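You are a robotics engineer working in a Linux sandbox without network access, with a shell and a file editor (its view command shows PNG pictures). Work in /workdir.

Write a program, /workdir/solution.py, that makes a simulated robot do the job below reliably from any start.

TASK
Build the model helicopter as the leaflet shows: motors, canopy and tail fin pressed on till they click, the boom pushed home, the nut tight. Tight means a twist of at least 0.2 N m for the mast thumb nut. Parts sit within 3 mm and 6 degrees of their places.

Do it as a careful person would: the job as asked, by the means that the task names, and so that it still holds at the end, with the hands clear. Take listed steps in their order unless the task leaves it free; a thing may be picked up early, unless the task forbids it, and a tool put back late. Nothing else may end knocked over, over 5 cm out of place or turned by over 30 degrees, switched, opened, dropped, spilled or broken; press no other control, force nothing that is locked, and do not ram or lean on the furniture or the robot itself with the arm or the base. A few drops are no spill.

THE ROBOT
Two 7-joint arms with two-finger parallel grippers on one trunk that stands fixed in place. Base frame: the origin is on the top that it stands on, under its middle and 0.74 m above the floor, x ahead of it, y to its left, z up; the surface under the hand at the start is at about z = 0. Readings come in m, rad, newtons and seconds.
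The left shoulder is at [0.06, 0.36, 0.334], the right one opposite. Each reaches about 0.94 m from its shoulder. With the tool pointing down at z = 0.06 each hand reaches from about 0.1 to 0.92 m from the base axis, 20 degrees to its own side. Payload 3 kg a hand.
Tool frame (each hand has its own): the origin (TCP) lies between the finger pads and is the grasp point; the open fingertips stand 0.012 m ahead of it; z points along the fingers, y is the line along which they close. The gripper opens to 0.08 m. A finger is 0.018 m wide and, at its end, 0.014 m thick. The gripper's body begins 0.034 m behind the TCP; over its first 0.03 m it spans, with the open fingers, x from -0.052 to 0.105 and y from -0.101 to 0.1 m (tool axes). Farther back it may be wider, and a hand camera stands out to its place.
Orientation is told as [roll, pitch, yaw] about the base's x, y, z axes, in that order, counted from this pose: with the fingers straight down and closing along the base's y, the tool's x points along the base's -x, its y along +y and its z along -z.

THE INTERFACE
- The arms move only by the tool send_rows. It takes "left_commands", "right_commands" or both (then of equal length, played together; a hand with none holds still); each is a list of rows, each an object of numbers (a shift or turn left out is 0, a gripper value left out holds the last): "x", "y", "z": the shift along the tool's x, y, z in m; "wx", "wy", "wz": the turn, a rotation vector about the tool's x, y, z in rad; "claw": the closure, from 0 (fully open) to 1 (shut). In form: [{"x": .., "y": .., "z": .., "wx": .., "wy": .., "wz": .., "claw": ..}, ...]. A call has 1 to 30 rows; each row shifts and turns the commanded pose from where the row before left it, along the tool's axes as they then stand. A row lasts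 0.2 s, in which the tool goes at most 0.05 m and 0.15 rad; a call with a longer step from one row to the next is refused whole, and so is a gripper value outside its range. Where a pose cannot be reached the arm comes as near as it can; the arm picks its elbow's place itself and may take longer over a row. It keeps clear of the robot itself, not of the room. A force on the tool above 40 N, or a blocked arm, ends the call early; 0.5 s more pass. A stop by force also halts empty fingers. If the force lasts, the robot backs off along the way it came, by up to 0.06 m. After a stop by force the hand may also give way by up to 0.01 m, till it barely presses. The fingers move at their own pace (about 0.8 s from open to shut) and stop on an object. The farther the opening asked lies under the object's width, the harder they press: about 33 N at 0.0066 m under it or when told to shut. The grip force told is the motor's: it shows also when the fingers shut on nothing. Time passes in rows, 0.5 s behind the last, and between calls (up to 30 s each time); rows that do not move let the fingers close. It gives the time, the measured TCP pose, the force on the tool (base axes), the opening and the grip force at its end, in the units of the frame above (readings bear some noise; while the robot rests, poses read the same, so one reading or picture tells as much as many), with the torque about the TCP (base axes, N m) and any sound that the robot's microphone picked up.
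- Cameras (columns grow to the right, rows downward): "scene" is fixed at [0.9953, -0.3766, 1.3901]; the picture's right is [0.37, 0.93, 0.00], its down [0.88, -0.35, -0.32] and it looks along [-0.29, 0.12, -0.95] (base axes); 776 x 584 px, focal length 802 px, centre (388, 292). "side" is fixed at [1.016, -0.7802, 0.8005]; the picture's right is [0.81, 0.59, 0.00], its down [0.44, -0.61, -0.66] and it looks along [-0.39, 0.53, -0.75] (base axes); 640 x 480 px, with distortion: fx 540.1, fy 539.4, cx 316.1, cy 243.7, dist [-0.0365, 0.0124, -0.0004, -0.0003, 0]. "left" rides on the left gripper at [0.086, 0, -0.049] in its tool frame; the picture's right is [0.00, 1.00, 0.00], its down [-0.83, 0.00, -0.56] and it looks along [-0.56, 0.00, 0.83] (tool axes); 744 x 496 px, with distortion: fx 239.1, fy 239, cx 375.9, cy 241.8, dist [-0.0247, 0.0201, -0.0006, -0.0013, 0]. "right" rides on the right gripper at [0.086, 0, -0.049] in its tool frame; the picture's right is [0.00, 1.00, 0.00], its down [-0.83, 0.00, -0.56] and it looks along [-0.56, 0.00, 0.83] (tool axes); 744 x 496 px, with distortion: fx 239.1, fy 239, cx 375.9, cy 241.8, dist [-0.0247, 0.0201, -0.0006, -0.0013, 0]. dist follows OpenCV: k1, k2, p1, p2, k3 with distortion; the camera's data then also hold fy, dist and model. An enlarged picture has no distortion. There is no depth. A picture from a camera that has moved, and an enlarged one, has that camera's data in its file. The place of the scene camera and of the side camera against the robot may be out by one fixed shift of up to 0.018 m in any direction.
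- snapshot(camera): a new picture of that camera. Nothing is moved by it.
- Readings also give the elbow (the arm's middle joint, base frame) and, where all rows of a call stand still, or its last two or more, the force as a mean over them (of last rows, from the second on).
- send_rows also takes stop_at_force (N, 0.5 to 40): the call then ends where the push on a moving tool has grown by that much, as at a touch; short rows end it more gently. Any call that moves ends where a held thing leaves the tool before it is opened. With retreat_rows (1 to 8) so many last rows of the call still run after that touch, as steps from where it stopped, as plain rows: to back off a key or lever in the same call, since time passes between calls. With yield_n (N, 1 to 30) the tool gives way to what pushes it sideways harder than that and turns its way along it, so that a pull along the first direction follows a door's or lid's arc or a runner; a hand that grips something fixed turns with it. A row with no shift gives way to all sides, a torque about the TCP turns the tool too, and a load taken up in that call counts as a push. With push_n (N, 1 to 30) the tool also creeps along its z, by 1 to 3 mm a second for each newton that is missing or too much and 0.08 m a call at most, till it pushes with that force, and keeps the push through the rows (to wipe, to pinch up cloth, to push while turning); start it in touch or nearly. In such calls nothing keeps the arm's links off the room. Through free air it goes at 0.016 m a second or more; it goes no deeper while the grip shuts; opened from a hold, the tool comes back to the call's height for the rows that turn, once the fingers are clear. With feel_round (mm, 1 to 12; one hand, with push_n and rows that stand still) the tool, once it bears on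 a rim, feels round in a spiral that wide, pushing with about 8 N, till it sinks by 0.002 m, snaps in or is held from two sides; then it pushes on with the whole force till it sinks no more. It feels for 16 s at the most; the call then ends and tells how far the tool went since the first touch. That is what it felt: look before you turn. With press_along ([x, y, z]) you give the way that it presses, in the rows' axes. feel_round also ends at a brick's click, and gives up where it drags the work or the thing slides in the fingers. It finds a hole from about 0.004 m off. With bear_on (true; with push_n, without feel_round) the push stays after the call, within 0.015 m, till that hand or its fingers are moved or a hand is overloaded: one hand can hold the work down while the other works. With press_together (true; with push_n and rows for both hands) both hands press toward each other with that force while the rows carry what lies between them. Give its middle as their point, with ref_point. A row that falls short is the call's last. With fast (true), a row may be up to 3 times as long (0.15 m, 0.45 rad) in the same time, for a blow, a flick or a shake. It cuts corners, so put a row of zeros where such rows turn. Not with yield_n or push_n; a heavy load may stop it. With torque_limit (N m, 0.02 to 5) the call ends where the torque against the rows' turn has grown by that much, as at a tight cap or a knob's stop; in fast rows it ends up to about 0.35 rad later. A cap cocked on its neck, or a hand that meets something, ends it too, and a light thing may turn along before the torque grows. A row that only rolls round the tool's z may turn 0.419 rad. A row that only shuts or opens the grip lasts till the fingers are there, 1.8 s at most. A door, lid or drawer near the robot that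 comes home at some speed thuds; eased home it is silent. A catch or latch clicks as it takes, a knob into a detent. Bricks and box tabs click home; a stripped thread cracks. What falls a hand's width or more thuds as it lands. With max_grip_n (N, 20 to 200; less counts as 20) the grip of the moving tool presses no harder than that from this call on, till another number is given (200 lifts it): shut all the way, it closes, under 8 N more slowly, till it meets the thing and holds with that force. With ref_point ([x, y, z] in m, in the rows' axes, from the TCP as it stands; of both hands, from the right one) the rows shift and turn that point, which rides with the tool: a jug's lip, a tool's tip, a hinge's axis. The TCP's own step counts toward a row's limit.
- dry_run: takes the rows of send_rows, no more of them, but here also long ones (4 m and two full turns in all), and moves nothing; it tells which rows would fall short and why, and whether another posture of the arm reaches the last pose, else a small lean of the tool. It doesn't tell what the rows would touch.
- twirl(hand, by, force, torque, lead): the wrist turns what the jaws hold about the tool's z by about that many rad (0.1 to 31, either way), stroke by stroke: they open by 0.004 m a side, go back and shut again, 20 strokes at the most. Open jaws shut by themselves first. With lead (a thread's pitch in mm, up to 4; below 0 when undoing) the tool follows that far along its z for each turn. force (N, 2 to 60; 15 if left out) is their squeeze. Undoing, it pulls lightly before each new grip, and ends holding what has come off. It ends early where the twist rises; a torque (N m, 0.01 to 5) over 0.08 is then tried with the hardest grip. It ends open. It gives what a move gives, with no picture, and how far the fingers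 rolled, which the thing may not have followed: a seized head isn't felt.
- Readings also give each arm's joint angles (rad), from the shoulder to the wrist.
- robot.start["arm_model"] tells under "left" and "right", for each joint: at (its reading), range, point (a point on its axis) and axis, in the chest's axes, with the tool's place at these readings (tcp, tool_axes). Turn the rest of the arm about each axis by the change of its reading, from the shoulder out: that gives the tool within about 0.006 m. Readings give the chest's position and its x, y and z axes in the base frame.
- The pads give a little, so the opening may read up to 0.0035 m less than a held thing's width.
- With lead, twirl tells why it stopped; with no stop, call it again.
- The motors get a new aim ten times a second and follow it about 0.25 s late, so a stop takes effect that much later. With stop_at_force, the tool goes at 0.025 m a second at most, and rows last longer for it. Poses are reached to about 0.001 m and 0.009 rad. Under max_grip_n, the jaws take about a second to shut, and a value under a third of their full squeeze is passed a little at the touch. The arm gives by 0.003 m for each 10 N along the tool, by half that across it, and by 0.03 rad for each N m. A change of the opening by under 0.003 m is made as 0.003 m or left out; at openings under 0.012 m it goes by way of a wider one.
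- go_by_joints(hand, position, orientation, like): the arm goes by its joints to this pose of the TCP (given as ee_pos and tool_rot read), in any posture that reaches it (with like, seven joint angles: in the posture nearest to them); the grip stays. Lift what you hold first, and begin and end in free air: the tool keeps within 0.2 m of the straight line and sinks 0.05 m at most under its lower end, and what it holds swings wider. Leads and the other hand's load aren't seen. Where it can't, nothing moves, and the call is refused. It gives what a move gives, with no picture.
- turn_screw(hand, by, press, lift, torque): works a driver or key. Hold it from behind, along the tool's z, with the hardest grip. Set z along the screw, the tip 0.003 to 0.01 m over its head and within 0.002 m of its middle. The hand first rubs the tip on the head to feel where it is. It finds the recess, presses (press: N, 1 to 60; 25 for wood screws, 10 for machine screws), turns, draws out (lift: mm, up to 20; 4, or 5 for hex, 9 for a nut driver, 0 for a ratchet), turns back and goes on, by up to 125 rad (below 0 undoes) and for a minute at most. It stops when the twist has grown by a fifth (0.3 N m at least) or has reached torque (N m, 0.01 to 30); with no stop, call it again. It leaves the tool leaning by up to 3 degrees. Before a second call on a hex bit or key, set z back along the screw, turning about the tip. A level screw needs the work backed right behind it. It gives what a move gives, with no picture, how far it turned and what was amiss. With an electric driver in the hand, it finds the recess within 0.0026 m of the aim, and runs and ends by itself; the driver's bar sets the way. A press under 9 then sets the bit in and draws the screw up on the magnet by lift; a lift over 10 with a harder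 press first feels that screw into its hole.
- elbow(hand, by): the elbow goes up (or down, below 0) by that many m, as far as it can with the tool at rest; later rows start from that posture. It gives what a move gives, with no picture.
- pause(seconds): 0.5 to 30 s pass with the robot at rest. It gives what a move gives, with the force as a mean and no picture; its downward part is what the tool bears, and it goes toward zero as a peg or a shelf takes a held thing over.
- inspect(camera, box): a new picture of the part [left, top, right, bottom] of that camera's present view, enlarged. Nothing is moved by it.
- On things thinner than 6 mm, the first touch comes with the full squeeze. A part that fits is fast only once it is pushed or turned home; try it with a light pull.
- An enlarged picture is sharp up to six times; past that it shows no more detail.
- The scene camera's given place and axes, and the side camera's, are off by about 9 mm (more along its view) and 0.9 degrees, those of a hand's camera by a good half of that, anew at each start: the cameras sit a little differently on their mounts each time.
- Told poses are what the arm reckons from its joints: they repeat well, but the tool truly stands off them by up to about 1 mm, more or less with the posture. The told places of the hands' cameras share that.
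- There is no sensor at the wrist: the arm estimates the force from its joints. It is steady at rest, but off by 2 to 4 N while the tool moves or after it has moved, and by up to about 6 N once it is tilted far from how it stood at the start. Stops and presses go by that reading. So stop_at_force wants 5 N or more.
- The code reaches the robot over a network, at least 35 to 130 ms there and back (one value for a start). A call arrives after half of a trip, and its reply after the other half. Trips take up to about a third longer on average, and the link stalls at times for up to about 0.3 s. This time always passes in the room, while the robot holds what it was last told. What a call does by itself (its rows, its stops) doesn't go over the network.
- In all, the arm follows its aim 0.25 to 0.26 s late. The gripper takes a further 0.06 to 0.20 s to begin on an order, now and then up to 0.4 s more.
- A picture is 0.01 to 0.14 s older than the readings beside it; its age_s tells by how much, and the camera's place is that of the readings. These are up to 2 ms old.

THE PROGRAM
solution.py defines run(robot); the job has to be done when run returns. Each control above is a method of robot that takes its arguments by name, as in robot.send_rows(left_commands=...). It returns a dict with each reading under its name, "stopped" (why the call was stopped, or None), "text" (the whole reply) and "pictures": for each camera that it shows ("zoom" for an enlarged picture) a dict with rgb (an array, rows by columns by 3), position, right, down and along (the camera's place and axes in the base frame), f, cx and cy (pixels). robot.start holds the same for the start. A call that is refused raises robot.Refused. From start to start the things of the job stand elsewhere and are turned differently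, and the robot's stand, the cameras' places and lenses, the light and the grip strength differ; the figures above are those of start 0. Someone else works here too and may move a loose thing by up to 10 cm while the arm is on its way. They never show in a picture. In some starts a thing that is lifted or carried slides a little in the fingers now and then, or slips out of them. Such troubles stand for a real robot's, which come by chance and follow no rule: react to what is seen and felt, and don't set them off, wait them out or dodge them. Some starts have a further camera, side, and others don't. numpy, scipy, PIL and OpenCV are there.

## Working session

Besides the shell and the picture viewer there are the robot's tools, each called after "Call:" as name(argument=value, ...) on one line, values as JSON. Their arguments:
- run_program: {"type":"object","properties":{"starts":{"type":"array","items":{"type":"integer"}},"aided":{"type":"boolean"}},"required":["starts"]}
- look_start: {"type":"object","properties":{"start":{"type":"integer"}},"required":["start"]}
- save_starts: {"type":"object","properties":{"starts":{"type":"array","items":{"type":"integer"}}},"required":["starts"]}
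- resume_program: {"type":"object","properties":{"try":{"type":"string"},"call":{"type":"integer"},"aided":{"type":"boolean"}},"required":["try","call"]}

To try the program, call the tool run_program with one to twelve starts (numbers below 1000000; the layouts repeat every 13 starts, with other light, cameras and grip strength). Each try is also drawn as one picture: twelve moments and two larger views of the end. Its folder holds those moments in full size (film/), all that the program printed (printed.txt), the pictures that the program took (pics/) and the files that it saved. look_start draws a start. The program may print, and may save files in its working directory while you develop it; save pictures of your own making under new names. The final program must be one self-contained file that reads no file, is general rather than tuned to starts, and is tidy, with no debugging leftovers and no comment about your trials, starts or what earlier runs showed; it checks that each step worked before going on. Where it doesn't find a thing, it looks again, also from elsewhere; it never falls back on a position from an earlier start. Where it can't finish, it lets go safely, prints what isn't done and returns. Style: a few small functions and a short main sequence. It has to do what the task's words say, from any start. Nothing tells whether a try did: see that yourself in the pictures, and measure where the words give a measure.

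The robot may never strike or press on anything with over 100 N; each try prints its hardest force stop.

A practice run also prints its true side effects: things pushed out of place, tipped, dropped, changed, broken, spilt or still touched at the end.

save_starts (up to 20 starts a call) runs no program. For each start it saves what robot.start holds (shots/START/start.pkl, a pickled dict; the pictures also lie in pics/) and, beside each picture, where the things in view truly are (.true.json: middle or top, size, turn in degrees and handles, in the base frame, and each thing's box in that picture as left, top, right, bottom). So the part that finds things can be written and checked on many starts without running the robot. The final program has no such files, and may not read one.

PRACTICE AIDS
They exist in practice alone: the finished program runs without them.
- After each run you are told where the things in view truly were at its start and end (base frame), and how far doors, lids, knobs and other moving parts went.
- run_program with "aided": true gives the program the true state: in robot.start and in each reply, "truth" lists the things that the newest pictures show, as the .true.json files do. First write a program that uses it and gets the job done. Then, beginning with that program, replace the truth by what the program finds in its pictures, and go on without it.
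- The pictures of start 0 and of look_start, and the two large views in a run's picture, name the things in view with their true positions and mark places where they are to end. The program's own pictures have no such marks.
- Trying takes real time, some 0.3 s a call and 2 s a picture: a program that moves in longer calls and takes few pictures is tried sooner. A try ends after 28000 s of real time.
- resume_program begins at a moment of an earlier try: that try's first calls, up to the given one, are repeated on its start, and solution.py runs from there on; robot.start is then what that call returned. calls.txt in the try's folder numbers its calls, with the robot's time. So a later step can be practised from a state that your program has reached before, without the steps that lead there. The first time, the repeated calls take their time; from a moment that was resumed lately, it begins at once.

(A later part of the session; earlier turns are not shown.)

```bash
cd /workdir && cat src/d_arm.py src/e_plan.py
```

```text
# ---------------------------------------------------------------- the arms

PALM, BODY = Shape(HAND[:1], 20), Shape(HAND, 20)


@functools.cache
def jaws(opening):
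    return Shape(fingers(opening), 20)


def grip_pose(place, heading, lean):
    """Tool pose with the camera's side toward the heading and the fingers leaning that way."""
    return level(*place, heading) @ frame(turn=(180, 0, 0)) @ frame(turn=(0, lean, 0))


def heading_of(tool):
    return np.degrees(np.arctan2(tool[0, 1], -tool[1, 1]))


def camera_pose(data):
    pose = frame(1000 * np.array(data['position']))
    pose[:3, :3] = Rotation.from_matrix(np.c_[data['right'], data['down'], data['along']]).as_matrix()
    return pose


def rows_along(poses):
    steps = (inv(a) @ b for a, b in zip(poses, poses[1:]))
    return [dict(zip(('x', 'y', 'z', 'wx', 'wy', 'wz'), np.r_[s[:3, 3] / 1000, np.radians(turn_of(s))].tolist()))
            for s in steps]


class Arm:
    """One arm with its gripper and hand camera."""

    def __init__(self, robot, side):
        self.robot, self.side, self.reply = robot, side, robot.start
        self.lens = robot.start['pictures'][side]
        self.least_heading = -75 if side == 'left' else 25
        self.mount, self.correction = inv(self.pose) @ camera_pose(self.lens), np.eye(4)
        self.shoulder = 1000 * np.add(robot.start['arm_model'][side]['point'][0], robot.start['chest position'])
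        self.parking = grip_pose((430, self.shoulder[1] * 1.35 - 110, 340), 180, 0)
        self.aim, self.unloaded, self.clicked = self.pose, self.force, False
        self.other = None
        self.part = self.held = self.width = None       # what it carries: name, pose against the tool, opening
        self.steadies = None                # the step whose part it holds still

    @property
    def pose(self):
        pose = frame(1000 * np.array(self.reply[self.side + '_ee_pos']))
        pose[:3, :3] = Rotation.from_euler('xyz', self.reply[self.side + '_tool_rot']).as_matrix() * (-1, 1, -1)
        return pose

    @property
    def opening(self):
        return 1000 * self.reply[self.side + '_opening']

    @property
    def force(self):
        return np.array(self.reply[self.side + '_ft_force'])

    def shapes(self):
        """The hand and its load, each with its pose against the tool."""
        load = [(PARTS[self.part], self.held)] if self.part else []
        return [(jaws(round(self.opening)), np.eye(4)), *load]

    def heading(self, pose):
        """The pose's heading, counted within the range through which this wrist can roll."""
        return (heading_of(pose) - self.least_heading) % 360 + self.least_heading

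    def path(self, goals, step=45, swing_step=7.5):
        """Poses at most a row apart that lead from the present aim through the goals."""
        poses = [self.aim]
        for goal in goals:
            here = poses[-1]
            shift, swing = goal[:3, 3] - here[:3, 3], self.heading(goal) - self.heading(here)
            tilt = turn_of(inv(level(yaw=swing) @ here) @ goal)
            count = int(max(norm(shift) / step, np.hypot(swing, norm(tilt)) / swing_step)) + 1
            for share in np.arange(1, count + 1) / count:
                poses.append(level(*(here[:3, 3] + share * shift), share * swing) @ frame(-here[:3, 3]) @ here
                             @ frame(turn=share * tilt))
        return poses

    def reaches(self, *goals):
        self.other.make_way()
        reply = self.robot.dry_run(**{self.side + '_commands': rows_along(self.path(goals, 1000, 80))})
        return 'every row is in reach' in reply['text']

    def send(self, rows, **options):
        """Plays rows and tells why they were stopped, if they were."""
        for first in range(0, len(rows), 30):
            self.reply = self.robot.send_rows(**{self.side + '_commands': rows[first:first + 30]}, **options)
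            self.clicked |= bool(re.search('heard.*(snap|click)', self.reply['text']))
            lost = self.part and abs(self.opening - self.width) > 2.5
            if self.reply['stopped'] or lost:
                self.aim = self.pose
                if lost:
                    self.width = self.opening
                    raise Trouble(f'the {self.part} slipped in the fingers')
                return self.reply['stopped']

    def follow(self, *goals, step=45, **options):
        rows, self.aim = rows_along(self.path(goals, step)), goals[-1]
        return self.send(rows, **options)

    def catch_up(self):
        """Draws the aim toward the measured pose, and tells how far the two were apart."""
        miss = inv(self.aim) @ self.pose
        apart = max(norm(miss[:3, 3]), 2 * norm(turn_of(miss)))
        gain = 1 if apart > 2.5 else 0.6
        self.aim = self.aim @ frame(gain * miss[:3, 3], gain * turn_of(miss))
        return apart

    def move(self, *goals, **options):
        """Moves through free air and makes sure of the arrival."""
        for _ in range(3):
            stopped = self.follow(*goals, **options)
            apart, goals = self.catch_up(), goals[-1:]
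            if not stopped and apart < 2.5:
                return
            if stopped or apart > 25:
                break
        raise Trouble(f'the {self.side} arm did not get where it should ({stopped or "out of reach"})')

    def settle(self, goal, tip=(0, 0, 0)):
        """Moves to a pose and corrects till a point that rides with the tool stands close to its place."""
        for _ in range(5):
            self.move(goal, step=15)
            if norm(apply(goal, tip) - apply(self.pose, tip)) < 0.5:
                break
        self.unloaded = self.force

    def rise(self, height):
        self.move(level(z=max(0, height - self.aim[2, 3])) @ self.aim)

    def make_way(self):
        """Goes to its own side, unless it holds something."""
        if not (self.part or self.steadies) and norm(self.aim[:3, 3] - self.parking[:3, 3]) > 10:
            self.rise(300)
            self.move(self.parking)

    def open_to(self, width, **options):
        self.send([{'claw': float(np.clip(1 - width / 80, 0, 1))}], **options)

    def bear(self, way, force, stroke=8):
        """Creeps along a straight line till the tool pushes that hard, or till something clicks."""
        start, self.clicked = self.pose, False
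        outward = unit((start[:3, 3] - self.shoulder) * (1, 1, 0))      # a downward push makes the arm give this way
        for _ in range(25):
            felt, gone = self.force - self.unloaded, (self.pose - start)[:3, 3]
            push, drift = -felt @ way, 0.08 * felt - gone
            if abs(force - push) < 1.5 or self.clicked or abs(gone @ way) > stroke:
                break
            step = 0.3 * np.clip(force - push, -6, 6) * (way + 0.3 * way[2] * (push > 2) * outward)
            if self.follow(frame(step + drift - (drift @ way) * way) @ self.aim):
                break

    def relax(self):
        """Gives way till the tool no longer pushes on anything."""
        for _ in range(8):
            felt = self.force - self.unloaded
            if norm(felt) < 3:
                break
            self.follow(frame(felt * (0.2, 0.2, 0.3)) @ self.aim)
        self.aim = self.pose

    def feel_in(self, way, force):
        """Feels round for the hole that the load has missed, and pushes it in."""
        self.send([{}] * 10, push_n=force, press_along=(self.aim[:3, :3].T @ way).tolist(), feel_round=2.5)
        self.relax()

    def twist(self):
        """The torque about the upright, as a mean of several readings."""
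        return np.mean([self.robot.pause(seconds=0.5)[self.side + '_ft_torque'][2] for _ in range(8)])

    def look(self, points, margin=8):
        """An enlarged picture of the points."""
        size, f = np.array(self.lens['rgb'].shape[1::-1]), self.lens['f']
        seen = apply(inv(self.pose @ self.mount @ self.correction), points)
        pixels = seen[:, :2] / seen[:, 2:].clip(20) * f + (self.lens['cx'], self.lens['cy'])
        low, high = pixels.min(0).clip(0, size), pixels.max(0).clip(0, size)
        half = size / 2 * np.clip(((high - low + 2 * margin * f / seen[:, 2].clip(20).min()) / size).max(), 1 / 6, 1)
        middle = np.clip((low + high) / 2, half, size - half)
        window = np.r_[middle - half, middle + half].round().astype(int).tolist()
        data = self.robot.inspect(camera=self.side, box=window)['pictures']['zoom']
        picture = Picture(data, camera_pose(data) @ self.correction)
        picture.tool = camera_pose(data) @ inv(self.mount)
        picture.blockers = [(PALM, picture.tool), (jaws(round(self.opening)), picture.tool)]
        return picture

    def calibrate(self):
        """Finds how the camera sits on its mount from pictures of the fingers."""
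        views = []
        for width in (12, 44, 80):
            self.open_to(width)
            shape = Shape(fingers(self.opening))
            picture = self.look(apply(self.pose, shape.points), 16)
            picture.pose, picture.blockers = CAMERA, []
            views.append((picture, shape))
        pose, share = match(views, np.eye(4), (24, 24, 24, 0, 0, 0), (9, 9, 9, 1, 1, 1))
        if share < 0.4:
            raise Trouble(f'the {self.side} camera does not show the fingers clearly')
        self.correction = inv(self.mount) @ inv(pose) @ CAMERA

    def overview(self, x, y):
        """A view from above of the table around a place."""
        self.rise(330)
        self.move(grip_pose((x, y, 330), 180, 15))
        corners = [(x + dx, y + dy) for dx in (-250, 0) for dy in (-380, 0)]
        tiles = [self.look(box(a, a + 250, b, b + 380, MAT, MAT)[0], 5) for a, b in corners]
        return TopView(tiles, corners[0], (500, 760))


# ---------------------------------------------------------------- the bench

class Bench:
    """What is known of the board and of the things on it."""

    def __init__(self, robot):
        self.arms = [Arm(robot, side) for side in ('left', 'right')]
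        self.arms[1].other, self.arms[0].other = self.arms
        self.loose = {}             # poses in the base frame, the chassis among them
        self.fitted = {}            # poses in the chassis frame
        self.home = set()           # the parts that are pressed home or tight
        self.board = self.pegs = None
        self.refused = robot.Refused

    def poses(self):
        return {**self.loose, **{name: self.loose['chassis'] @ seat for name, seat in self.fitted.items()}}

    def model(self, without=None):
        """The bodies of the helicopter as far as it is built."""
        return PARTS['chassis'].bodies + [apply(seat, body) for name, seat in self.fitted.items() if name != without
                                          for body in PARTS[name].bodies]

    def survey(self, wanted, aside=0):
        """Finds the loose parts from above; aside shifts the places from which the cameras look."""
        for arm in self.arms:
            arm.make_way()
        views = [arm.overview(560, y + aside) for arm, y in zip(self.arms, (160, -380))]
        if self.board is None:
            edges = [(view, BOARD) for view in views]
            board, share = match(edges, level(560, -110, MAT), (120, 300, 0, 0, 0, 120), (99, 99, 0.1, 0.01, 0.01, 9), 5)
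            if share < 0.35:
                raise Trouble('the board is not in view')
            self.board = board
        for view in views:
            view.balance(apply(self.board, grid((150, 400, 0), 10)))
        places, missing = apply(self.board, grid((165, 420, 0), 3.5)), []
        for name, part in PARTS.items():
            if name == 'chassis':
                part = Part(BLACK, 360, part.painted, self.model()[1:])
            if name not in self.fitted:
                pose, merit = find(views, part, places, self.loose.get(name))
                if merit > 0.3:
                    self.loose[name] = pose
                    for view in views:
                        view.claim(part, pose)
                elif name in wanted:
                    missing.append(name)
        if missing:
            raise Trouble(f'not found: {", ".join(missing)}')
        if self.pegs is None:
            self.pegs = np.concatenate([apply(self.loose[name], part.points[::20]) for name, part in PARTS.items()])

    def obstacles(self, without=None):
        """Points on the things and under them, and on a slope behind the board that stands for the leaflet."""
        slope = [(-170 - 0.5 * (z + MAT), y, z) for y in range(-540, 541, 12) for z in range(0, 270, 12)]
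        things = np.concatenate([apply(pose, PARTS[name].points[::3])
                                 for name, pose in self.poses().items() if name != without])
        return np.concatenate([apply(self.board, slope), things, *(things[::4] * (1, 1, k) for k in (0.3, 0.55, 0.8))])

    def room(self, shapes, pose, obstacles):
        """The gap that (shape, offset) pairs leave to the obstacles and the mat, up to 30."""
        gaps = [30]
        for shape, offset in shapes:
            corners = np.concatenate([body.reshape(-1, 3) for body in shape.bodies])
            near = apply(inv(pose @ offset), obstacles)
            near = near[((near > corners.min(0) - 30) & (near < corners.max(0) + 30)).all(1)]
            gaps += [shape.distance(near) if len(near) else 30, apply(pose @ offset, corners)[:, 2].min() - MAT]
        return min(gaps)

    def awkwardness(self, arm, pose, opening, obstacles):
        """Grows as the hand nears other things, the end of the arm's reach or the end of the wrist's roll."""
        body, tips = (self.room([(shape, np.eye(4))], pose, obstacles) for shape in (BODY, jaws(round(opening))))
        if body < 1.5 or tips < 0.3 or abs(arm.heading(pose) - arm.least_heading - 180) > 165:
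            return np.inf
        wrist = apply(pose, (0, 0, -207)) - arm.shoulder
        bearing = np.degrees(np.arctan2(wrist[1], wrist[0]))
        roll, inward = arm.heading(pose) - bearing - 160, -np.sign(arm.shoulder[1]) * bearing
        return (np.exp(-body / 8) * 4 + np.exp(-tips / 3) + np.exp((norm(wrist) - 700) / 40) + (roll / 140) ** 4
                + np.exp((inward - 42) / 5))

    def grips(self, step, arms, height):
        """The arms, and the poses of their tools against a part at that height."""
        x, y, z = step.hold
        return [(arm, grip_pose((x, y, max(z, MAT - height + 0.7 + 15 * np.cos(np.radians(lean - 37)))), heading, lean))
                for arm, lean, heading in itertools.product(arms, step.leans, step.headings)]

    def best_grip(self, step, arms, opening=None):
        """The least awkward arm and grip for a part where it is."""
        pose, obstacles = self.poses()[step.name], self.obstacles(step.name)
        options = [(self.awkwardness(arm, pose @ grip, width_of(step.name, grip) + 14 if opening is None else opening,
                                     obstacles), arm, grip) for arm, grip in self.grips(step, arms, pose[2, 3])]
        for arm, grip in ranked(options)[:20]:
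            if arm.reaches(level(z=100) @ pose @ grip, pose @ grip):
                return arm, grip
        raise Trouble(f'no hand can get at the {step.name}')

    def deliveries(self, step, height):
        """The ways to hold a part, taken at that height, at its seat: (awkwardness, arm, grip, seat, width)."""
        base, obstacles, options = level(z=drop_of(step)) @ self.loose['chassis'], self.obstacles(step.name), []
        for arm, grip in self.grips(step, self.workers(step), height):
            width = width_of(step.name, grip)
            seats = [step.seat @ level(yaw=turn) for turn in range(0, 360, PARTS[step.name].period or 45)]
            costs = [self.awkwardness(arm, base @ seat @ grip, width + 9, obstacles) for seat in seats]
            options.append((min(costs), arm, grip, seats[np.argmin(costs)], width))
        return [option for option in options if option[0] < np.inf]

    def transfers(self, start, deliveries, obstacles):
        """The deliveries of a part that stands at start, with the awkwardness of taking it added."""
        return [(cost + self.awkwardness(arm, start @ grip, width + 14, obstacles), arm, grip, seat)
                for cost, arm, grip, seat, width in deliveries]

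    def plan(self, step):
        """The arm, grip and seat that take a part to its place least awkwardly, or None."""
        start, base, up = self.loose[step.name], level(z=drop_of(step)) @ self.loose['chassis'], level(z=120)
        options = self.transfers(start, self.deliveries(step, start[2, 3]), self.obstacles(step.name))
        for arm, grip, seat in ranked(options)[:20]:
            if arm.reaches(up @ start @ grip, start @ grip, up @ start @ grip, up @ base @ seat @ grip, base @ seat @ grip):
                return arm, grip, seat

    def nearest_arm(self, place):
        return min(self.arms, key=lambda arm: norm(arm.shoulder[:2] - place))

    def workers(self, step):
        """The arms that may do a step: if one has to steady the model, the other."""
        if not step.steady:
            return self.arms
        leftward = (self.loose['chassis'] @ step.seat)[1, 3] > self.poses()[step.steady.name][1, 3]
        return self.arms[:1] if leftward else self.arms[1:]

    def free_spot(self, arm, step):
        """A pose on the bare mat at which the hand can leave its load and take it up again well."""
        obstacles, outline = self.obstacles(), PARTS[arm.part].points[::25]
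        taken = cKDTree(np.r_[obstacles, self.pegs, apply(self.board, BOARD.points)][:, :2])
        poses = [self.board @ level(*place, yaw) for place in grid((120, 360, 0), 30) for yaw in range(0, 360, 90)]
        crowding = [np.exp(-taken.query(apply(pose, outline)[:, :2])[0].min() / 15)
                    + norm(pose[:3, 3] - arm.aim[:3, 3]) / 2000 for pose in poses]
        deliveries, options = self.deliveries(step, MAT)[::1 if PARTS[arm.part].period else 5], []
        for k in np.argsort(crowding)[:40]:
            now = self.awkwardness(arm, level(z=2) @ poses[k] @ inv(arm.held), arm.opening + 9, obstacles)
            again = min([50] + [option[0] for option in self.transfers(poses[k], deliveries, obstacles)])
            options.append((3 * crowding[k] + now + again, k))
        return poses[min(options)[1]]

    def viewpoint(self, arm, hover, entry, way):
        """A pose near the hover from which the camera sees the entry clearly and about along the way in."""
        probes, obstacles, options = entry + grid((10, 10, 10), 5), self.obstacles(), []
        for offset in itertools.product((-75, -50, -25, 0), (-25, 0, 25), (10, 40, 70)):
            pose = frame(apply(level(yaw=heading_of(hover)), offset)) @ hover
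            seen = apply(inv(pose @ CAMERA), probes)
            shown = (np.abs(seen[:, :2]) < seen[:, 2:] * (1.3, 0.85)).all(1)
            for shape, at in [(PALM, np.eye(4)), *arm.shapes()]:
                shown &= ~shape.hides(apply(inv(pose @ at), probes), (inv(at) @ CAMERA)[:3, 3])
            slant = np.arccos(unit(entry - (pose @ CAMERA)[:3, 3]) @ way)
            tight = max(0, 10 - self.room([(BODY, np.eye(4)), *arm.shapes()], pose, obstacles))
            options.append((tight - shown.mean() + 0.4 * slant + norm(offset) / 500, pose))
        return min(options, key=lambda option: option[0])[1]

    def travel(self, arm, goal):
        """Moves up, across and down, as low as the things on the way allow, with the other arm out of the way."""
        arm.other.make_way()
        obstacles, shapes = self.obstacles(), [(BODY, np.eye(4)), *arm.shapes()]
        needed = min(14, self.room(shapes, goal, obstacles)) - 2
        for height in (70, 100, 140, 190, 240, 290):
            way = [level(z=max(0, height - pose[2, 3])) @ pose for pose in (arm.aim, goal)]
            poses = arm.path(way, 15)[len(arm.path(way[:1], 15)):]
            if all(self.room(shapes, pose, obstacles) > needed for pose in poses):
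                break
        arm.move(*way, goal)


def ranked(options):
    """The feasible ones of (cost, *choice) options, without their costs and the cheapest first."""
    return [option[1:] for option in sorted(options, key=lambda option: option[0]) if option[0] < np.inf]


def drop_of(step):
    """How far above its seat a part has to be let go for the mast to stay clear of the hand."""
    return max(0, step.depth - step.hold[2] - 90)
```

```bash
cd /workdir && cat src/f_work.py; cat dev/dbg.py; cat dev/mk.sh dev/ed.py
```

```text
# ---------------------------------------------------------------- looking closely

def measure(arm, what, bodies, pose, pivot, reach, spans, doubt, blockers=()):
    """Looks at the bodies within reach of a pivot and corrects their pose; spans and doubt are in the pivot's axes."""
    shape = Shape([apply(inv(pivot) @ pose, body) for body in bodies], max(0.5, min(reach / 50, 2)), reach)
    picture = arm.look(apply(pivot, shape.points), max(spans[:3]) + 2)
    picture.blockers += blockers
    found, share = match([(picture, shape)], pivot, spans, doubt)
    if share < 0.25:
        raise Trouble(f'the {what} is not where it was')
    return found @ inv(pivot) @ pose, picture


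def load_of(arm):
    return [(PARTS[arm.part], arm.pose @ arm.held)] if arm.part else []


def locate_part(bench, arm, name, point, turn=10):
    """Corrects the pose of a loose part by a look around a point; turn is how far its rim may have gone round."""
    spans = (10, 10, 0, 0, 0, turn * bool(PARTS[name].period))
    bench.loose[name], _ = measure(arm, name, PARTS[name].bodies, bench.loose[name], frame(point), 70, spans,
                                   (5, 5, 0.3, 0.02, 0.02, turn))


def glance(bench, name):
    """Finds from nearby which way a small part is turned."""
    part, (x, y, z) = PARTS[name], bench.loose[name][:3, 3]
    arm = bench.nearest_arm((x, y))
    bench.travel(arm, grip_pose((x + 20, y, 130), 180, 15))
    locate_part(bench, arm, name, (x, y, z), np.radians(part.period / 2) * part.radius)


def locate_model(bench, arm, point, reach, without=None):
    """Corrects the pose of the helicopter by a look around a point: widely, or closely after that."""
    spans, doubt = ((12, 12, 0, 0, 0, 8), (5, 5, 0.5, 0.02, 0.02, 3)) if reach > 50 else (
        (2, 2, 0, 0, 0, 0), (1, 1, 0.02, 0.02, 0.02, 0.02))
    blockers = load_of(arm) + ([(PARTS[without], bench.poses()[without])] if without else [])
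    pose, _ = measure(arm, 'helicopter', bench.model(without), bench.loose['chassis'], frame(point), reach, spans, doubt,
                      blockers)
    bench.loose['chassis'] = pose


def locate_load(arm):
    """Corrects the pose of the carried part against the tool, as it may have slid between the pads."""
    part, pads = PARTS[arm.part], level(*arm.pose[:3, 3], heading_of(arm.pose))
    pose, picture = measure(arm, arm.part, part.bodies, arm.pose @ arm.held, pads, 110 if part.period else 30,
                            (12, 0, 12, 0, 6 * bool(part.period), 4 * bool(part.period)), (2, 0.03, 1.5, 0.1, 2, 2))
    arm.held = inv(picture.tool) @ pose


def check(bench, step):
    """Makes sure by sight that a part sits in its place."""
    arm, part = bench.nearest_arm(bench.poses()[step.name][:2, 3]), PARTS[step.name]
    turn = yaw_of(inv(step.seat) @ bench.fitted[step.name])
    seat = bench.fitted[step.name] = step.seat @ level(yaw=round(turn / (part.period or 1)) * (part.period or 1))
    middle = apply(bench.loose['chassis'] @ seat, part.points.mean(0))
    bench.travel(arm, grip_pose((middle[0] - 35, middle[1], 250), 180, 0))
    locate_model(bench, arm, apply(bench.loose['chassis'], (*seat[:2, 3], 40)), 130, step.name)
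    expected, along = bench.loose['chassis'] @ seat, np.abs(step.way)
    pose, _ = measure(arm, step.name, part.bodies, expected, expected, 200, (*(2 + 8 * along), 0, 0, 14 * bool(part.period)),
                      (*(0.4 + 3 * along), 0.5, 0.5, 5 if part.period else 0.02), [(Shape(bench.model(step.name), 20), bench.loose['chassis'])])
    miss = inv(expected) @ pose
    bench.fitted[step.name] = seat @ miss
    if step.press and not step.clicks and -miss[:3, 3] @ step.way > 0.9:
        bench.home.discard(step.name)
        raise Trouble(f'the {step.name} is not home')
    if norm(miss[:3, 3]) > 2.7 or norm(turn_of(miss)) > 5:
        raise Trouble(f'the {step.name} does not sit right')
    bench.fitted[step.name] = seat


# ---------------------------------------------------------------- handling

def approach(bench, arm, name, grip, opening):
    """Brings the hand to a pose against a part, corrected by a close look."""
    bench.travel(arm, level(z=45) @ bench.poses()[name] @ grip)
    arm.open_to(opening)
    point = (bench.poses()[name] @ grip)[:3, 3]
    if name in bench.loose:
        locate_part(bench, arm, name, point)
    else:
        locate_model(bench, arm, point, 100)
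    goal = bench.poses()[name] @ grip
    arm.move(level(z=40) @ goal)
    arm.move(level(z=2) @ goal, step=5, stop_at_force=10)
    arm.settle(goal)


def grasp(bench, arm, name, grip, **options):
    width = width_of(name, grip)
    approach(bench, arm, name, grip, width + 14)
    arm.open_to(0, **options)
    if not max(1, width - 4) < arm.opening < width + 2.5:
        raise Trouble(f'the fingers missed the {name}')


def take(bench, arm, name, grip):
    grasp(bench, arm, name, grip)
    arm.part, arm.held, arm.width = name, inv(grip), arm.opening
    del bench.loose[name]
    arm.move(level(z=30) @ arm.aim, step=10)


def release(arm):
    arm.part = None
    arm.open_to(arm.opening + 9)
    arm.move(level(z=30) @ arm.aim, step=10)


def put_down(bench, arm, step):
    """Stands the carried part on a free spot of the mat."""
    spot = bench.free_spot(arm, step)
    bench.travel(arm, level(z=15) @ spot @ inv(arm.held))
    locate_load(arm)
    arm.move(level(z=8) @ spot @ inv(arm.held))
    arm.follow(spot @ inv(arm.held), step=1.5, stop_at_force=7)
    bench.loose[arm.part] = spot
    release(arm)


def steady(bench, step):
    """Has the other hand hold the helicopter still: by the fin against a twist, else down by its canopy."""
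    for arm in set(bench.arms) - set(bench.workers(step)):
        if not arm.steadies:
            grasp(bench, arm, step.steady.name, bench.best_grip(step.steady, [arm])[1])
            arm.steadies = step.steady
        if step.steady is NOSE:
            arm.send([{}])
            arm.bear(DOWN, 24)


def let_go(bench):
    """Frees the hand that steadies the helicopter."""
    for arm in bench.arms:
        if arm.steadies:
            arm.send([{}])
            arm.relax()
            arm.steadies = None
            release(arm)
            arm.make_way()


def slide_on(arm, step, way, seated):
    """Slides the carried part from just before its entry toward its seat; tells how far short it has stopped."""
    def gap():
        return (seated[:3, 3] - arm.pose[:3, 3]) @ way

    for goal, pace in ((max(step.depth - 7, 0), 1.2), (drop_of(step), 4)):
        if gap() > goal + 1 and arm.follow(frame(-way * goal) @ seated, step=pace, stop_at_force=9):
            break
    if gap() > drop_of(step) + min(step.slack, 4.5) and step.seat[:2, 3].any() and arm.opening > 1:
        arm.feel_in(way, 24 if step.name == 'boom' else 11)
    return gap()


def insert(bench, arm, step, seat):
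    """Puts the carried part on the helicopter and lets go; where it is blocked, tries again a little aside."""
    way = bench.loose['chassis'][:3, :3] @ step.way

    def tool_at(gap):
        return frame(-way * gap) @ bench.loose['chassis'] @ seat @ inv(arm.held)

    entry = (bench.loose['chassis'] @ seat)[:3, 3] - way * step.depth
    bench.travel(arm, bench.viewpoint(arm, tool_at(step.depth + 12), entry, way))
    steady(bench, step)
    locate_model(bench, arm, entry * (1, 1, 0) + (0, 0, 50), 130)
    locate_model(bench, arm, (bench.loose['chassis'] @ seat)[:3, 3] - way * step.depth, 30)
    bench.travel(arm, tool_at(step.depth + 12))
    for k in range(7):
        locate_load(arm)
        aside = frame(Rotation.from_rotvec(way * k * 2.4).apply(unit(np.cross(way, (1, 1, 1)))) * 1.5 * bool(k))
        arm.settle(aside @ tool_at(step.depth + 3), arm.held[:3, 3])
        gap = slide_on(arm, step, way, aside @ tool_at(0))
        if -3 < gap - drop_of(step) < step.slack:
            bench.fitted[step.name] = frame(np.multiply(step.way, -max(0, gap - drop_of(step)))) @ seat
            return release(arm)
        arm.move(frame(-way * (step.depth + 12 - gap)) @ arm.aim, step=10)
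    raise Trouble(f'the {step.name} does not go on')


def put_on(bench, step):
    """Takes a loose part to its seat, by way of a better place if it cannot be held as needed where it lies."""
    if PARTS[step.name].period and PARTS[step.name].radius < 50:
        glance(bench, step.name)
    plan = bench.plan(step)
    if not plan:
        arm, grip = bench.best_grip(step._replace(leans=(0, 20, 40), headings=(0, 90, 180, 270)), bench.arms)
        take(bench, arm, step.name, grip)
        put_down(bench, arm, step)
        plan = bench.plan(step)
    if not plan:
        raise Trouble(f'no grip gets the {step.name} to its place')
    arm, grip, seat = plan
    take(bench, arm, step.name, grip)
    arm.clicked = False
    insert(bench, arm, step, seat)
    if step.clicks and arm.clicked:
        bench.home.add(step.name)


def press(bench, step):
    """Presses a part home with the fingertips."""
    place, opening = step.press
    steady(bench, step)
    arm, grip = bench.best_grip(step._replace(hold=place, leans=step.leans[:1] if step.steady else (35,)),
                                bench.workers(step), opening)
    approach(bench, arm, step.name, grip, opening)
    start = arm.aim
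    arm.bear(bench.loose['chassis'][:3, :3] @ step.way, 33 if step.clicks else 27, 5 + step.slack + 14 * bool(step.steady))
    if arm.clicked or not step.clicks:
        bench.home.add(step.name)
    arm.move(start, level(z=40) @ start, step=10)
    if step.name not in bench.home:
        raise Trouble(f'the {step.name} does not click')


def tighten(bench, step):
    """Runs the nut down, then twists it with a hard grip till the wrist feels that it is tight."""
    arm, grip = bench.best_grip(step._replace(headings=(0, 90, 180, 270)), bench.workers(step))
    steady(bench, step)
    approach(bench, arm, step.name, grip, 36)
    start, lowest = arm.aim, (bench.loose['chassis'] @ step.seat @ grip)[2, 3]
    for turns in (2, 4, 6, 8):
        arm.reply = arm.robot.twirl(hand=arm.side, by=4 * np.pi, lead=1.0, torque=0.2)
        arm.aim = arm.pose
        arm.settle(level(z=max(-turns, lowest - start[2, 3])) @ start)
        if start[2, 3] - turns < lowest - 1 or 'rose' in arm.reply['text']:
            break
    start = arm.aim
    for _ in range(16):
        slack = arm.twist()
        arm.open_to(0)
        stopped = arm.send([{'wz': 0.04}] * 30, torque_limit=0.3)
        twist = arm.twist() - slack
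        arm.aim = arm.aim if stopped else arm.aim @ level(yaw=np.degrees(1.2))
        arm.open_to(34)
        arm.move(start)
        if twist > 0.25:
            bench.home.add(step.name)
            return arm.move(level(z=30) @ start)
    raise Trouble('the nut does not get tight')


# ---------------------------------------------------------------- the job

def fit(bench, step):
    if step.name not in bench.fitted:
        put_on(bench, step)
    if step.press and step.name not in bench.home:
        press(bench, step)
    if step.name == 'nut' and step.name not in bench.home:
        tighten(bench, step)
    let_go(bench)
    check(bench, step)


def free_hands(bench, step):
    """Gets both hands empty and out of the way."""
    let_go(bench)
    for arm in bench.arms:
        if arm.part:
            arm.open_to(0)
        if arm.part and arm.opening > 1:
            put_down(bench, arm, step)
        elif arm.aim[2, 3] < 240:
            release(arm)
        arm.part = None
        arm.rise(300)


def persist(bench, step):
    """Does a step; after a failure, looks over the board again, each time from elsewhere, and tries anew."""
    for attempt, aside in enumerate((0, 0, 70, -70, 0, 40)):
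        try:
            if attempt:
                free_hands(bench, step)
            if attempt or bench.pegs is None:
                bench.survey(PARTS if bench.pegs is None else ('chassis', step.name), aside)
            return fit(bench, step)
        except (Trouble, bench.refused) as trouble:
            reason = trouble
    raise Trouble(reason)


def run(robot):
    bench, left = Bench(robot), list(STEPS)
    try:
        for arm in bench.arms:
            arm.rise(330)
            arm.calibrate()
        while left:
            persist(bench, left[0])
            left.pop(0)
    except (Trouble, robot.Refused) as trouble:
        print(f'Not done: {", ".join(step.name for step in left)}; {trouble}.')
        with contextlib.suppress(Trouble, robot.Refused):
            free_hands(bench, left[0])


# ======== dev only
import pickle, time, traceback
np.set_printoptions(suppress=True, precision=2, linewidth=170)
def p6(T): return np.r_[T[:3, 3], turn_of(T)]
def draw(items, out, cols=4, sc=.6):
    ims = []
    for tag, pic, shape, pose in items:
        im = cv2.resize(pic.rgb.clip(0, 255).astype(np.uint8), None, fx=sc * 744 / pic.size[0], fy=sc * 744 / pic.size[0], interpolation=cv2.INTER_AREA)
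        for u in pic.edges(shape, pose)[1] * sc * 744 / pic.size[0] - 0.5:
            cv2.circle(im, (int(u[0] * 16), int(u[1] * 16)), 9, (255, 0, 255), -1, cv2.LINE_AA, 4)
        cv2.putText(im, tag, (3, 14), 0, .5, (255, 255, 0), 1); ims.append(im)
    h = max(i.shape[0] for i in ims); w = max(i.shape[1] for i in ims)
    W = np.zeros((h * ((len(ims) + cols - 1) // cols), w * cols, 3), np.uint8)
    for k, i in enumerate(ims): W[(k // cols) * h:(k // cols) * h + i.shape[0], (k % cols) * w:(k % cols) * w + i.shape[1]] = i
    cv2.imwrite(out, W[..., ::-1])
LOG, NOW = [], dict(tag='', calls=0, step='', clock=0)
NAMES = {'chassis': 'helicopter chassis', 'battery': 'flight battery', 'canopy': 'helicopter canopy', 'white gear': 'white main gear', 'grey gear': 'grey main gear',
         'sleeve': 'mast sleeve', 'boom': 'tail boom', 'fin': 'tail fin', 'nut': 'mast thumb nut'}
LINES, JOINTS = [], []
def say(*a):
    LINES.append(' '.join(map(str, ('%4d %4.0fs' % (NOW['calls'], NOW['clock']), *a))))
    if a[0] == 'TROUBLE' or str(a[0]).startswith('END'): print(LINES[-1][:110])
    if NOW.get('live'): open('log.txt', 'a').write(LINES[-1] + '\n')
    else: print(LINES[-1])
class Spy:
    def __init__(s, robot): s._r = robot; s.start = robot.start; s.Refused = robot.Refused
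    def __getattr__(s, name):
        def call(**k):
            r = getattr(s._r, name)(**k); NOW['calls'] += 1; NOW['clock'] = r.get('clock', NOW['clock'])
            if 'truth' in r and r['truth']: NOW.setdefault('truth', {}).update({t['name']: t for t in r['truth']})
            side = k.get('hand') or ('left' if 'left_commands' in k else 'right')
            if name == 'send_rows': JOINTS.append((NOW['calls'], side, r[side + '_ee_pos'], r[side + '_tool_rot'], r[side + '_joint angles'], r[side + '_elbow'], 'leant' in r['text']))
            extra = [l.replace('the force on the tool changed by as much as was asked', 'force').split('; the commanded')[0][:130] for l in r['text'].split('\n') if l.startswith(('heard', 'stopped', 'fingers', 'the right', 'the left'))]
            if NOW.get('all') and name == 'send_rows': say('      .', side, np.array(r[side + '_ee_pos']) * 1000, r[side + '_ft_force'])
            if name == 'dry_run':
                if 'every row is in reach' not in r['text']: say('   dry', side, r['text'][:150].replace('\n', ' '))
            elif extra or 'push_n' in k or 'torque_limit' in k:
                say('   ', name, side, {a: b for a, b in k.items() if a in ('push_n', 'stop_at_force', 'feel_round', 'torque_limit')}, np.array(r.get(side + '_ee_pos', 0)) * 1000, 'F', r.get(side + '_ft_force'), 'open', r.get(side + '_opening'), extra)
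            return r
        return call
def hook(owner, name, after=None, before=None):
    old = getattr(owner, name) if owner else globals()[name]
    def new(*a, **k):
        if before: before(*a, **k)
        out = old(*a, **k)
        if after: after(out, *a, **k)
        return out
    setattr(owner, name, new) if owner else globals().__setitem__(name, new)
def _m(out, views, expected, spans, doubt, step=2.0):
    import sys
    names = [f.name for f in traceback.extract_stack()[:-2] if f.name not in ('new', 'measure')]
    tag = names[-1].replace('locate_', '') + ':' + names[-2] + ' ' + NOW['step']
    say('  fit', len(LOG), tag, 'sh %.2f' % out[1], 'd', p6(inv(expected) @ out[0]), 'at', out[0][:3, 3])
    p, s = views[-1]
    e = dict(rgb=cv2.imencode('.jpg', p.rgb.clip(0, 255).astype(np.uint8), [cv2.IMWRITE_JPEG_QUALITY, 97, cv2.IMWRITE_JPEG_SAMPLING_FACTOR, cv2.IMWRITE_JPEG_SAMPLING_FACTOR_444])[1], f=p.f, cx=p.centre[0], cy=p.centre[1])
    f32 = lambda bs: [np.float32(b) for b in bs]
    rec = (f'{len(LOG)} {tag} {out[1]:.2f}', e, p.pose, getattr(p, 'tool', None), [(f32(b.bodies), T) for b, T in p.blockers], f32(s.bodies), s.radius, out[0], expected, spans, doubt)
    LOG.append(0)
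    if NOW.get('live'): pickle.dump(rec, open('log.pkl', 'ab'))
hook(None, 'match', _m)
def _t(name):
    t = NOW.get('truth', {}).get(NAMES.get(name, name))
    return t and (t['centre'], t['yaw'], t['tilt'], t['foot_top_z'])
def _step(bench, step):
    NOW['step'] = step.name; say('=====', step.name)
    pickle.dump((NOW['calls'], state_of(bench)), open(f'state_{NOW["calls"]}.pkl', 'wb'))
def state_of(b): return dict(loose=dict(b.loose), fitted=dict(b.fitted), home=set(b.home), board=b.board, pegs=b.pegs, arms=[dict(mount=a.mount, correction=a.correction, aim=a.aim, shoulder=a.shoulder, lens={k: v for k, v in a.lens.items() if k in ('f', 'cx', 'cy')}) for a in b.arms])
hook(None, 'fit', before=_step, after=lambda o, b, s: _t(s.name) and say('  TRUTH', _t(s.name), _t('chassis')))
hook(None, 'find', lambda o, v, p, *a: say('  find', [n for n in PARTS if PARTS[n] is p], '%.2f' % o[1], o[0] is not None and np.r_[o[0][:3, 3], yaw_of(o[0]), o[0][2, 2]]))
def _g(arm, pose, grip): return f'{arm.side} head {arm.heading(pose @ grip):.0f} lean {np.degrees(np.arccos(np.clip(-(pose @ grip)[2, 2], -1, 1))):.0f}'
hook(Bench, 'plan', lambda o, b, s: say('  plan', o and (_g(o[0], b.loose[s.name], o[1]), _g(o[0], b.loose['chassis'] @ o[2], o[1]))))
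hook(Bench, 'best_grip', lambda o, b, s, *a: say('  grip', s.name, _g(o[0], b.poses()[s.name], o[1])))
hook(Bench, 'viewpoint', lambda o, b, arm, hover, *a: say('  view', apply(level(yaw=-heading_of(hover)), o[:3, 3] - hover[:3, 3])))
hook(Bench, 'free_spot', lambda o, *a: say('  spot', o[:3, 3], yaw_of(o)))
hook(None, 'slide_on', lambda o, arm, s, way, seated: say('  GAP %.1f' % (o - drop_of(s)), 'lateral', (arm.pose - seated)[:3, 3], 'F', arm.reply[arm.side + '_ft_force']))
hook(None, 'grasp', lambda o, b, arm, n, g, **k: say('  held', n, '%.1f of %.1f' % (arm.opening, width_of(n, g)), arm.reply[arm.side + '_gripper_force']))
def _f(a): return a.side, a.pose[:3, 3], 'F', a.force - a.unloaded, 'aim', (a.aim - a.pose)[:3, 3]
hook(Arm, 'bear', lambda o, a, way, f, *r: say('  bear', f, *_f(a), a.clicked), lambda a, *r: say('  pre ', *_f(a)))
hook(Arm, 'relax', lambda o, a: say('  relaxed', *_f(a)), lambda a: say('  relax', *_f(a)))
hook(Arm, 'twist', lambda o, a: say('  twist %.2f' % o, _t('nut')))
_init = Trouble.__init__
Trouble.__init__ = lambda s, *a: (say('TROUBLE', *a), _init(s, *a))[1]
def resumed(robot, path):
    """A bench from a saved state, with the arms where they are now."""
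    st = pickle.load(open('/workdir/runs/' + path + '.pkl', 'rb'))[1]
    reply = robot.pause(seconds=0.5); b = Bench.__new__(Bench)
    b.__dict__.update({k: v for k, v in st.items() if k != 'arms'}, refused=robot.Refused, arms=[])
    for side, a in zip(('left', 'right'), st['arms']):
        arm = Arm.__new__(Arm); arm.__dict__.update(a, robot=robot, side=side, reply=reply, least_heading=-75 if side == 'left' else 25, clicked=False, part=None, held=None, steadies=None)
        arm.lens = dict(a['lens'], rgb=np.zeros((496, 744, 1), bool)); arm.parking = grip_pose((430, arm.shoulder[1] * 1.35 - 110, 340), 180, 0)
        arm.aim, arm.unloaded = arm.pose, arm.force; b.arms.append(arm)
    b.arms[1].other, b.arms[0].other = b.arms
    return b
_run = run
def run(robot):
    import resource
    t = time.time(); NOW['live'] = True
    try: _run(Spy(robot))
    finally: say('END real %.0f s cpu %.0f s mem %d' % (time.time() - t, time.process_time(), resource.getrusage(0).ru_maxrss // 1000)); pickle.dump(JOINTS, open('joints.pkl', 'wb'))
#!/bin/bash
# usage: mk.sh experiment.py
cd /workdir; cat src/a_geo.py src/b_models.py src/c_see.py src/d_arm.py src/e_plan.py src/f_work.py > dev/core.py; cat dev/core.py dev/dbg.py "$@" > solution.py; python3 -c "import ast;ast.parse(open('/workdir/solution.py').read())"
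def sub(path, old, new):
    s = open(path).read(); assert s.count(old) == 1, (path, old[:70], s.count(old)); open(path, 'w').write(s.replace(old, new))
def between(path, first, nxt, new):
    s = open(path).read(); assert s.count(first) == 1, (path, first, s.count(first)); a = s.index(first); b = s.index(nxt, a + 1) if nxt else len(s)
    open(path, 'w').write(s[:a] + new + s[b:])
A, B, C, D, E, F = ('/workdir/src/%s.py' % n for n in ('a_geo', 'b_models', 'c_see', 'd_arm', 'e_plan', 'f_work')); G = '/workdir/dev/dbg.py'
```

View /workdir/start0/pics/000_scene.png

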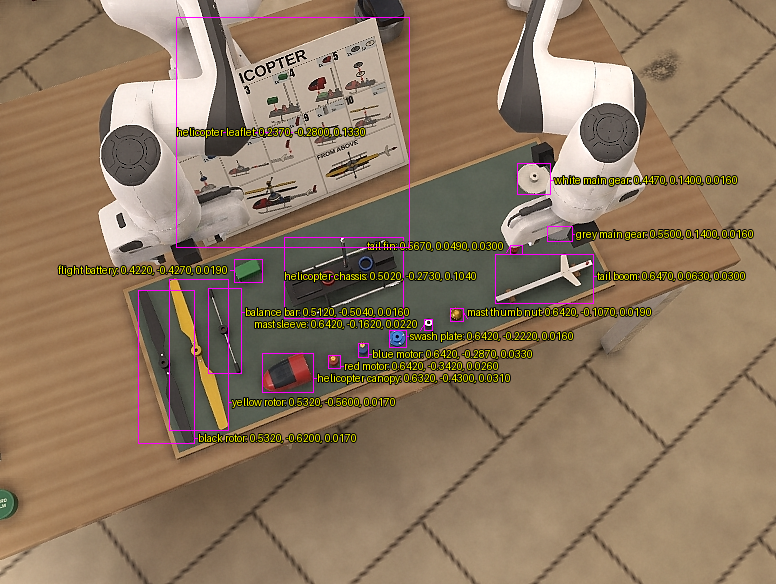

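```bash
cd /workdir && ls runs | tail -30; cat dev/l.sh; cat dev/v.py; grep -n "=====" runs/025_start4/log.txt; awk '/===== nut/{f=1} f' runs/025_start4/log.txt | cut -c1-230 | head -70
```

```text
020_start1
020_start10
020_start11
020_start2
020_start3
020_start4
020_start5
020_start6
020_start7
020_start8
020_start9
021_start0
021_start3
022_start0
022_start1
022_start3
022_start8
023_start3
024_start0
024_start1
024_start2
024_start3
024_start4
024_start8
025_start0
025_start100
025_start101
025_start102
025_start4
025_start8
#!/bin/bash
# usage: l.sh run from to : compact log
awk -v a=${2:-0} -v b=${3:-99999} '$1>=a && $1<=b' /workdir/runs/$1/log.txt | grep -v "  find\|  view\|  pre " | sed 's/  */ /g; s/\[ /[/g; s/-0\. /0 /g; s/ 0\. / 0 /g; s/stopped in row/row/; s/send_rows //; s/ (right hand)//; s/ (left hand)//' | cut -c1-${4:-170}
# usage: v.py run idx... : draws logged fits
import sys
sys.argv, (d, *idx) = sys.argv[:1], sys.argv[1:]
exec(open('solution.py').read())
def entries(d):
    out = []
    f = open(d + '/log.pkl', 'rb')
    while f.peek(1):
        t, e, pose, tool, bl, bodies, radius, *rest = pickle.load(f); bodies = [np.float64(b) for b in bodies]; bl = [([np.float64(x) for x in b], T) for b, T in bl]
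        out.append((t, e, pose, tool, bl, bodies, radius, rest))
    return out
def build(en):
    t, e, pose, tool, bl, bodies, radius, rest = en
    p = Picture(dict(e, rgb=cv2.imdecode(e['rgb'], 1)), pose, [(Shape(b, 20), T) for b, T in bl]); p.tool = tool
    return (t, p, Shape(bodies, max(.5, min(radius / 50, 2)), radius + .01), *rest)
if idx:
    E = entries('runs/' + d)
    if not idx[0].lstrip('-').isdigit(): idx = [k for k, e in enumerate(E) if all(w in e[0] for w in idx)]
    items = [build(E[int(k)])[:4] for k in idx]
    n = len(items); draw(items, 'm.png', cols=2 if n <= 4 else 3 if n <= 9 else 4, sc=1 if n <= 4 else .75 if n <= 9 else .6)
19:  30   26s ===== red motor
36:  72  103s ===== blue motor
53: 118  156s ===== battery
72: 143  179s ===== battery
95: 189  257s ===== canopy
112: 230  301s ===== white gear
124: 257  340s ===== grey gear
136: 281  376s ===== swash plate
149: 309  416s ===== boom
174: 388  510s ===== fin
201: 459  595s ===== black rotor
213: 485  634s ===== sleeve
225: 515  674s ===== yellow rotor
252: 571  738s ===== balance bar
264: 596  770s ===== nut
341:1049 1606s ===== nut
 596  770s ===== nut
 597  770s   plan ('right head 165 lean 0', 'right head 166 lean 0')
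 600  776s   fit 100 part:approach nut sh 0.70 d [ 1.24 -0.97  0.1   0.    0.    1.05] at [697.22 -47.87  22.52]
 608  784s   held nut 20.6 of 22.0 36.3
 609  785s   view [-75.   0.  10.]
 611  788s   grip fin left head 91 lean 1
 614  793s   fit 101 model:approach nut sh 0.78 d [-2.13  0.91 -0.41  0.    0.    0.88] at [543.45  30.54  67.71]
 618  798s   held fin 13.0 of 14.0 36.0
 619  798s   fit 102 model:insert nut sh 0.66 d [-1.55 -0.8   0.63 -0.    0.01 -0.94] at [ 548.89 -206.33   50.63]
 620  798s   fit 103 model:insert nut sh 0.61 d [-0.31  0.14 -0.    0.   -0.    0.  ] at [ 550.12 -205.2   198.86]
 622  801s   fit 104 load:insert nut sh 0.63 d [-0.07 -0.01 -0.18  0.01 -1.   -0.02] at [ 549.97 -205.81  224.32]
 629  809s     send_rows right {'stop_at_force': 9} [ 551.2 -205.6  205.9] F [-1.1, -1.1, 0.7] open 0.0206 ['stopped in row 2 (right hand): force']
 629  809s   GAP 5.5 lateral [ 1.39 -0.56  5.49] F [-1.1, -1.1, 0.7]
 632  811s   grip nut right head 181 lean 0
 635  814s   fit 105 model:approach nut sh 0.61 d [-0.03  0.32  0.42  0.    0.   -0.06] at [ 550.1  -204.87  206.28]
 639  867s     twirl right {} [ 550.5 -205.6  204. ] F [-0.7, -0.6, 0.4] open 0.0343 ['fingers rolled: 12.566']
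 641  917s     twirl right {} [ 550.4 -205.6  202.2] F [-0.6, 0.6, -0.6] open 0.0343 ['fingers rolled: 12.566']
 643  968s     twirl right {} [ 549.5 -205.7  198.4] F [-1.2, -0.6, -0.5] open 0.0341 ['fingers rolled: 12.566']
 645 1018s     twirl right {} [ 548.4 -205.4  199.6] F [0.5, -0.4, 0.3] open 0.0331 ['fingers rolled: 6.266', 'stopped: the twist at the wrist rose to the torque asked for']
 658 1032s   twist -0.13 ([0.548, -0.206, 0.196], 103.0, 0, [0.186, 0.206])
 660 1036s     send_rows right {'torque_limit': 0.3} [ 550.1 -205.2  200.5] F [-1.6, -1.3, -0.6] open 0.0209 ['stopped in row 8 (right hand): the torque grew by the amount asked']
 668 1045s   twist 0.03 ([0.547, -0.205, 0.197], 96.0, 0, [0.187, 0.207])
 678 1055s   twist 0.00 ([0.547, -0.205, 0.196], 97.0, 0, [0.186, 0.206])
 680 1059s     send_rows right {'torque_limit': 0.3} [ 550.3 -205.   200.4] F [-0.8, -1.7, 0.0] open 0.0206 ['stopped in row 8 (right hand): the torque grew by the amount asked']
 688 1067s   twist -0.02 ([0.546, -0.204, 0.196], 96.0, 0, [0.186, 0.206])
 698 1078s   twist -0.05 ([0.546, -0.204, 0.196], 96.0, 0, [0.186, 0.206])
 700 1088s     send_rows right {'torque_limit': 0.3} [ 549.2 -204.4  201. ] F [-2.0, -2.1, 0.2] open 0.0206 []
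 708 1097s   twist -0.12 ([0.549, -0.205, 0.197], 96.0, 1, [0.187, 0.207])
 718 1109s   twist 0.04 ([0.547, -0.205, 0.196], 96.0, 0, [0.186, 0.206])
 720 1112s     send_rows right {'torque_limit': 0.3} [ 549.6 -204.9  200.7] F [-0.6, -0.8, -0.1] open 0.0206 ['stopped in row 6 (right hand): the torque grew by the amount asked']
 728 1121s   twist 0.01 ([0.547, -0.205, 0.196], 96.0, 0, [0.186, 0.206])
 738 1132s   twist -0.07 ([0.547, -0.205, 0.196], 96.0, 0, [0.186, 0.206])
 740 1136s     send_rows right {'torque_limit': 0.3} [ 549.7 -205.1  200.5] F [-0.7, -0.5, 0.3] open 0.0206 ['stopped in row 7 (right hand): the torque grew by the amount asked']
 748 1144s   twist -0.03 ([0.547, -0.205, 0.196], 95.0, 0, [0.186, 0.206])
 758 1155s   twist -0.01 ([0.547, -0.205, 0.196], 96.0, 0, [0.186, 0.206])
 760 1159s     send_rows right {'torque_limit': 0.3} [ 549.8 -205.2  200.2] F [-0.6, 0.0, 0.4] open 0.0206 ['stopped in row 6 (right hand): the torque grew by the amount asked']
 768 1168s   twist 0.04 ([0.547, -0.205, 0.196], 96.0, 0, [0.186, 0.206])
 778 1178s   twist 0.02 ([0.547, -0.205, 0.196], 96.0, 0, [0.186, 0.206])
 780 1189s     send_rows right {'torque_limit': 0.3} [ 549.9 -205.1  200.8] F [-1.5, -3.0, 0.8] open 0.0206 []
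 788 1198s   twist 0.15 ([0.55, -0.204, 0.197], 96.0, 0, [0.187, 0.207])
 798 1210s   twist 0.06 ([0.548, -0.204, 0.196], 96.0, 0, [0.186, 0.206])
 800 1218s     send_rows right {'torque_limit': 0.3} [ 549.3 -205.9  200.3] F [0.2, -1.2, -0.6] open 0.0206 ['stopped in row 21 (right hand): the torque grew by the amount asked']
 808 1226s   twist 0.04 ([0.546, -0.203, 0.197], 95.0, 0, [0.187, 0.207])
 818 1238s   twist -0.30 ([0.546, -0.204, 0.196], 95.0, 0, [0.186, 0.206])
 820 1242s     send_rows right {'torque_limit': 0.3} [ 549.7 -204.7  200.6] F [-1.9, -1.8, 1.1] open 0.0206 ['stopped in row 8 (right hand): the torque grew by the amount asked']
 828 1251s   twist -0.21 ([0.545, -0.204, 0.196], 95.0, 0, [0.186, 0.206])
 838 1261s   twist -0.20 ([0.545, -0.204, 0.196], 95.0, 0, [0.186, 0.206])
 840 1265s     send_rows right {'torque_limit': 0.3} [ 550.2 -204.8  200.3] F [-1.6, -1.5, -1.0] open 0.0206 ['stopped in row 6 (right hand): the torque grew by the amount asked']
 848 1274s   twist -0.20 ([0.545, -0.204, 0.196], 95.0, 0, [0.186, 0.206])
 858 1284s   twist -0.37 ([0.545, -0.204, 0.196], 95.0, 0, [0.186, 0.206])
 860 1288s     send_rows right {'torque_limit': 0.3} [ 549.9 -204.7  200.3] F [-0.7, -0.6, 0.3] open 0.0206 ['stopped in row 4 (right hand): the torque grew by the amount asked']
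 868 1296s   twist -0.29 ([0.546, -0.205, 0.196], 95.0, 0, [0.186, 0.206])
 878 1307s   twist -0.12 ([0.546, -0.205, 0.196], 95.0, 0, [0.186, 0.206])
 880 1311s     send_rows right {'torque_limit': 0.3} [ 549.8 -205.6  200.8] F [-1.8, -1.0, -0.1] open 0.0206 ['stopped in row 8 (right hand): the torque grew by the amount asked']
 888 1320s   twist -0.10 ([0.545, -0.205, 0.196], 95.0, 0, [0.186, 0.206])
 898 1330s   twist -0.08 ([0.545, -0.205, 0.196], 95.0, 0, [0.186, 0.206])
 900 1343s     send_rows right {'torque_limit': 0.3} [ 550.7 -206.9  201.4] F [-0.5, -2.5, -0.5] open 0.0 ['stopped in row 30 (right hand): the held thing left the tool']
 908 1351s   twist -0.00 ([0.537, -0.191, 0.202], 93.0, 4, [0.192, 0.213])
 918 1364s   twist -0.04 ([0.534, -0.201, 0.196], 93.0, 0, [0.186, 0.206])
 920 1371s     send_rows right {'torque_limit': 0.3} [ 550.8 -205.8  203.3] F [1.5, -6.1, 6.7] open 0.0 []
 928 1380s   twist -0.13 ([0.53, -0.193, 0.2], 91.0, 2, [0.19, 0.211])
 938 1392s   twist -0.05 ([0.527, -0.201, 0.196], 91.0, 0, [0.186, 0.206])
 940 1400s     send_rows right {'torque_limit': 0.3} [ 549.8 -204.6  201.9] F [0.8, -4.2, 3.1] open 0.0 []
 948 1409s   twist -0.14 ([0.526, -0.195, 0.199], 90.0, 2, [0.189, 0.21])
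 958 1421s   twist 0.04 ([0.522, -0.201, 0.196], 89.0, 0, [0.186, 0.206])
 960 1429s     send_rows right {'torque_limit': 0.3} [ 549.7 -203.7  200.4] F [-0.3, 0.4, 1.4] open 0.0 []
 968 1437s   twist 0.02 ([0.522, -0.201, 0.196], 90.0, 0, [0.186, 0.206])
 970 1441s TROUBLE the nut does not get tight
 971 1442s   relax left [544.7  34.4  66.5] F [-1.6  0.3  0.3] aim [-1.1  -4.    1.32]
 971 1442s   relaxed left [544.7  34.4  66.5] F [-1.6  0.3  0.3] aim [0. 0. 0.]
```

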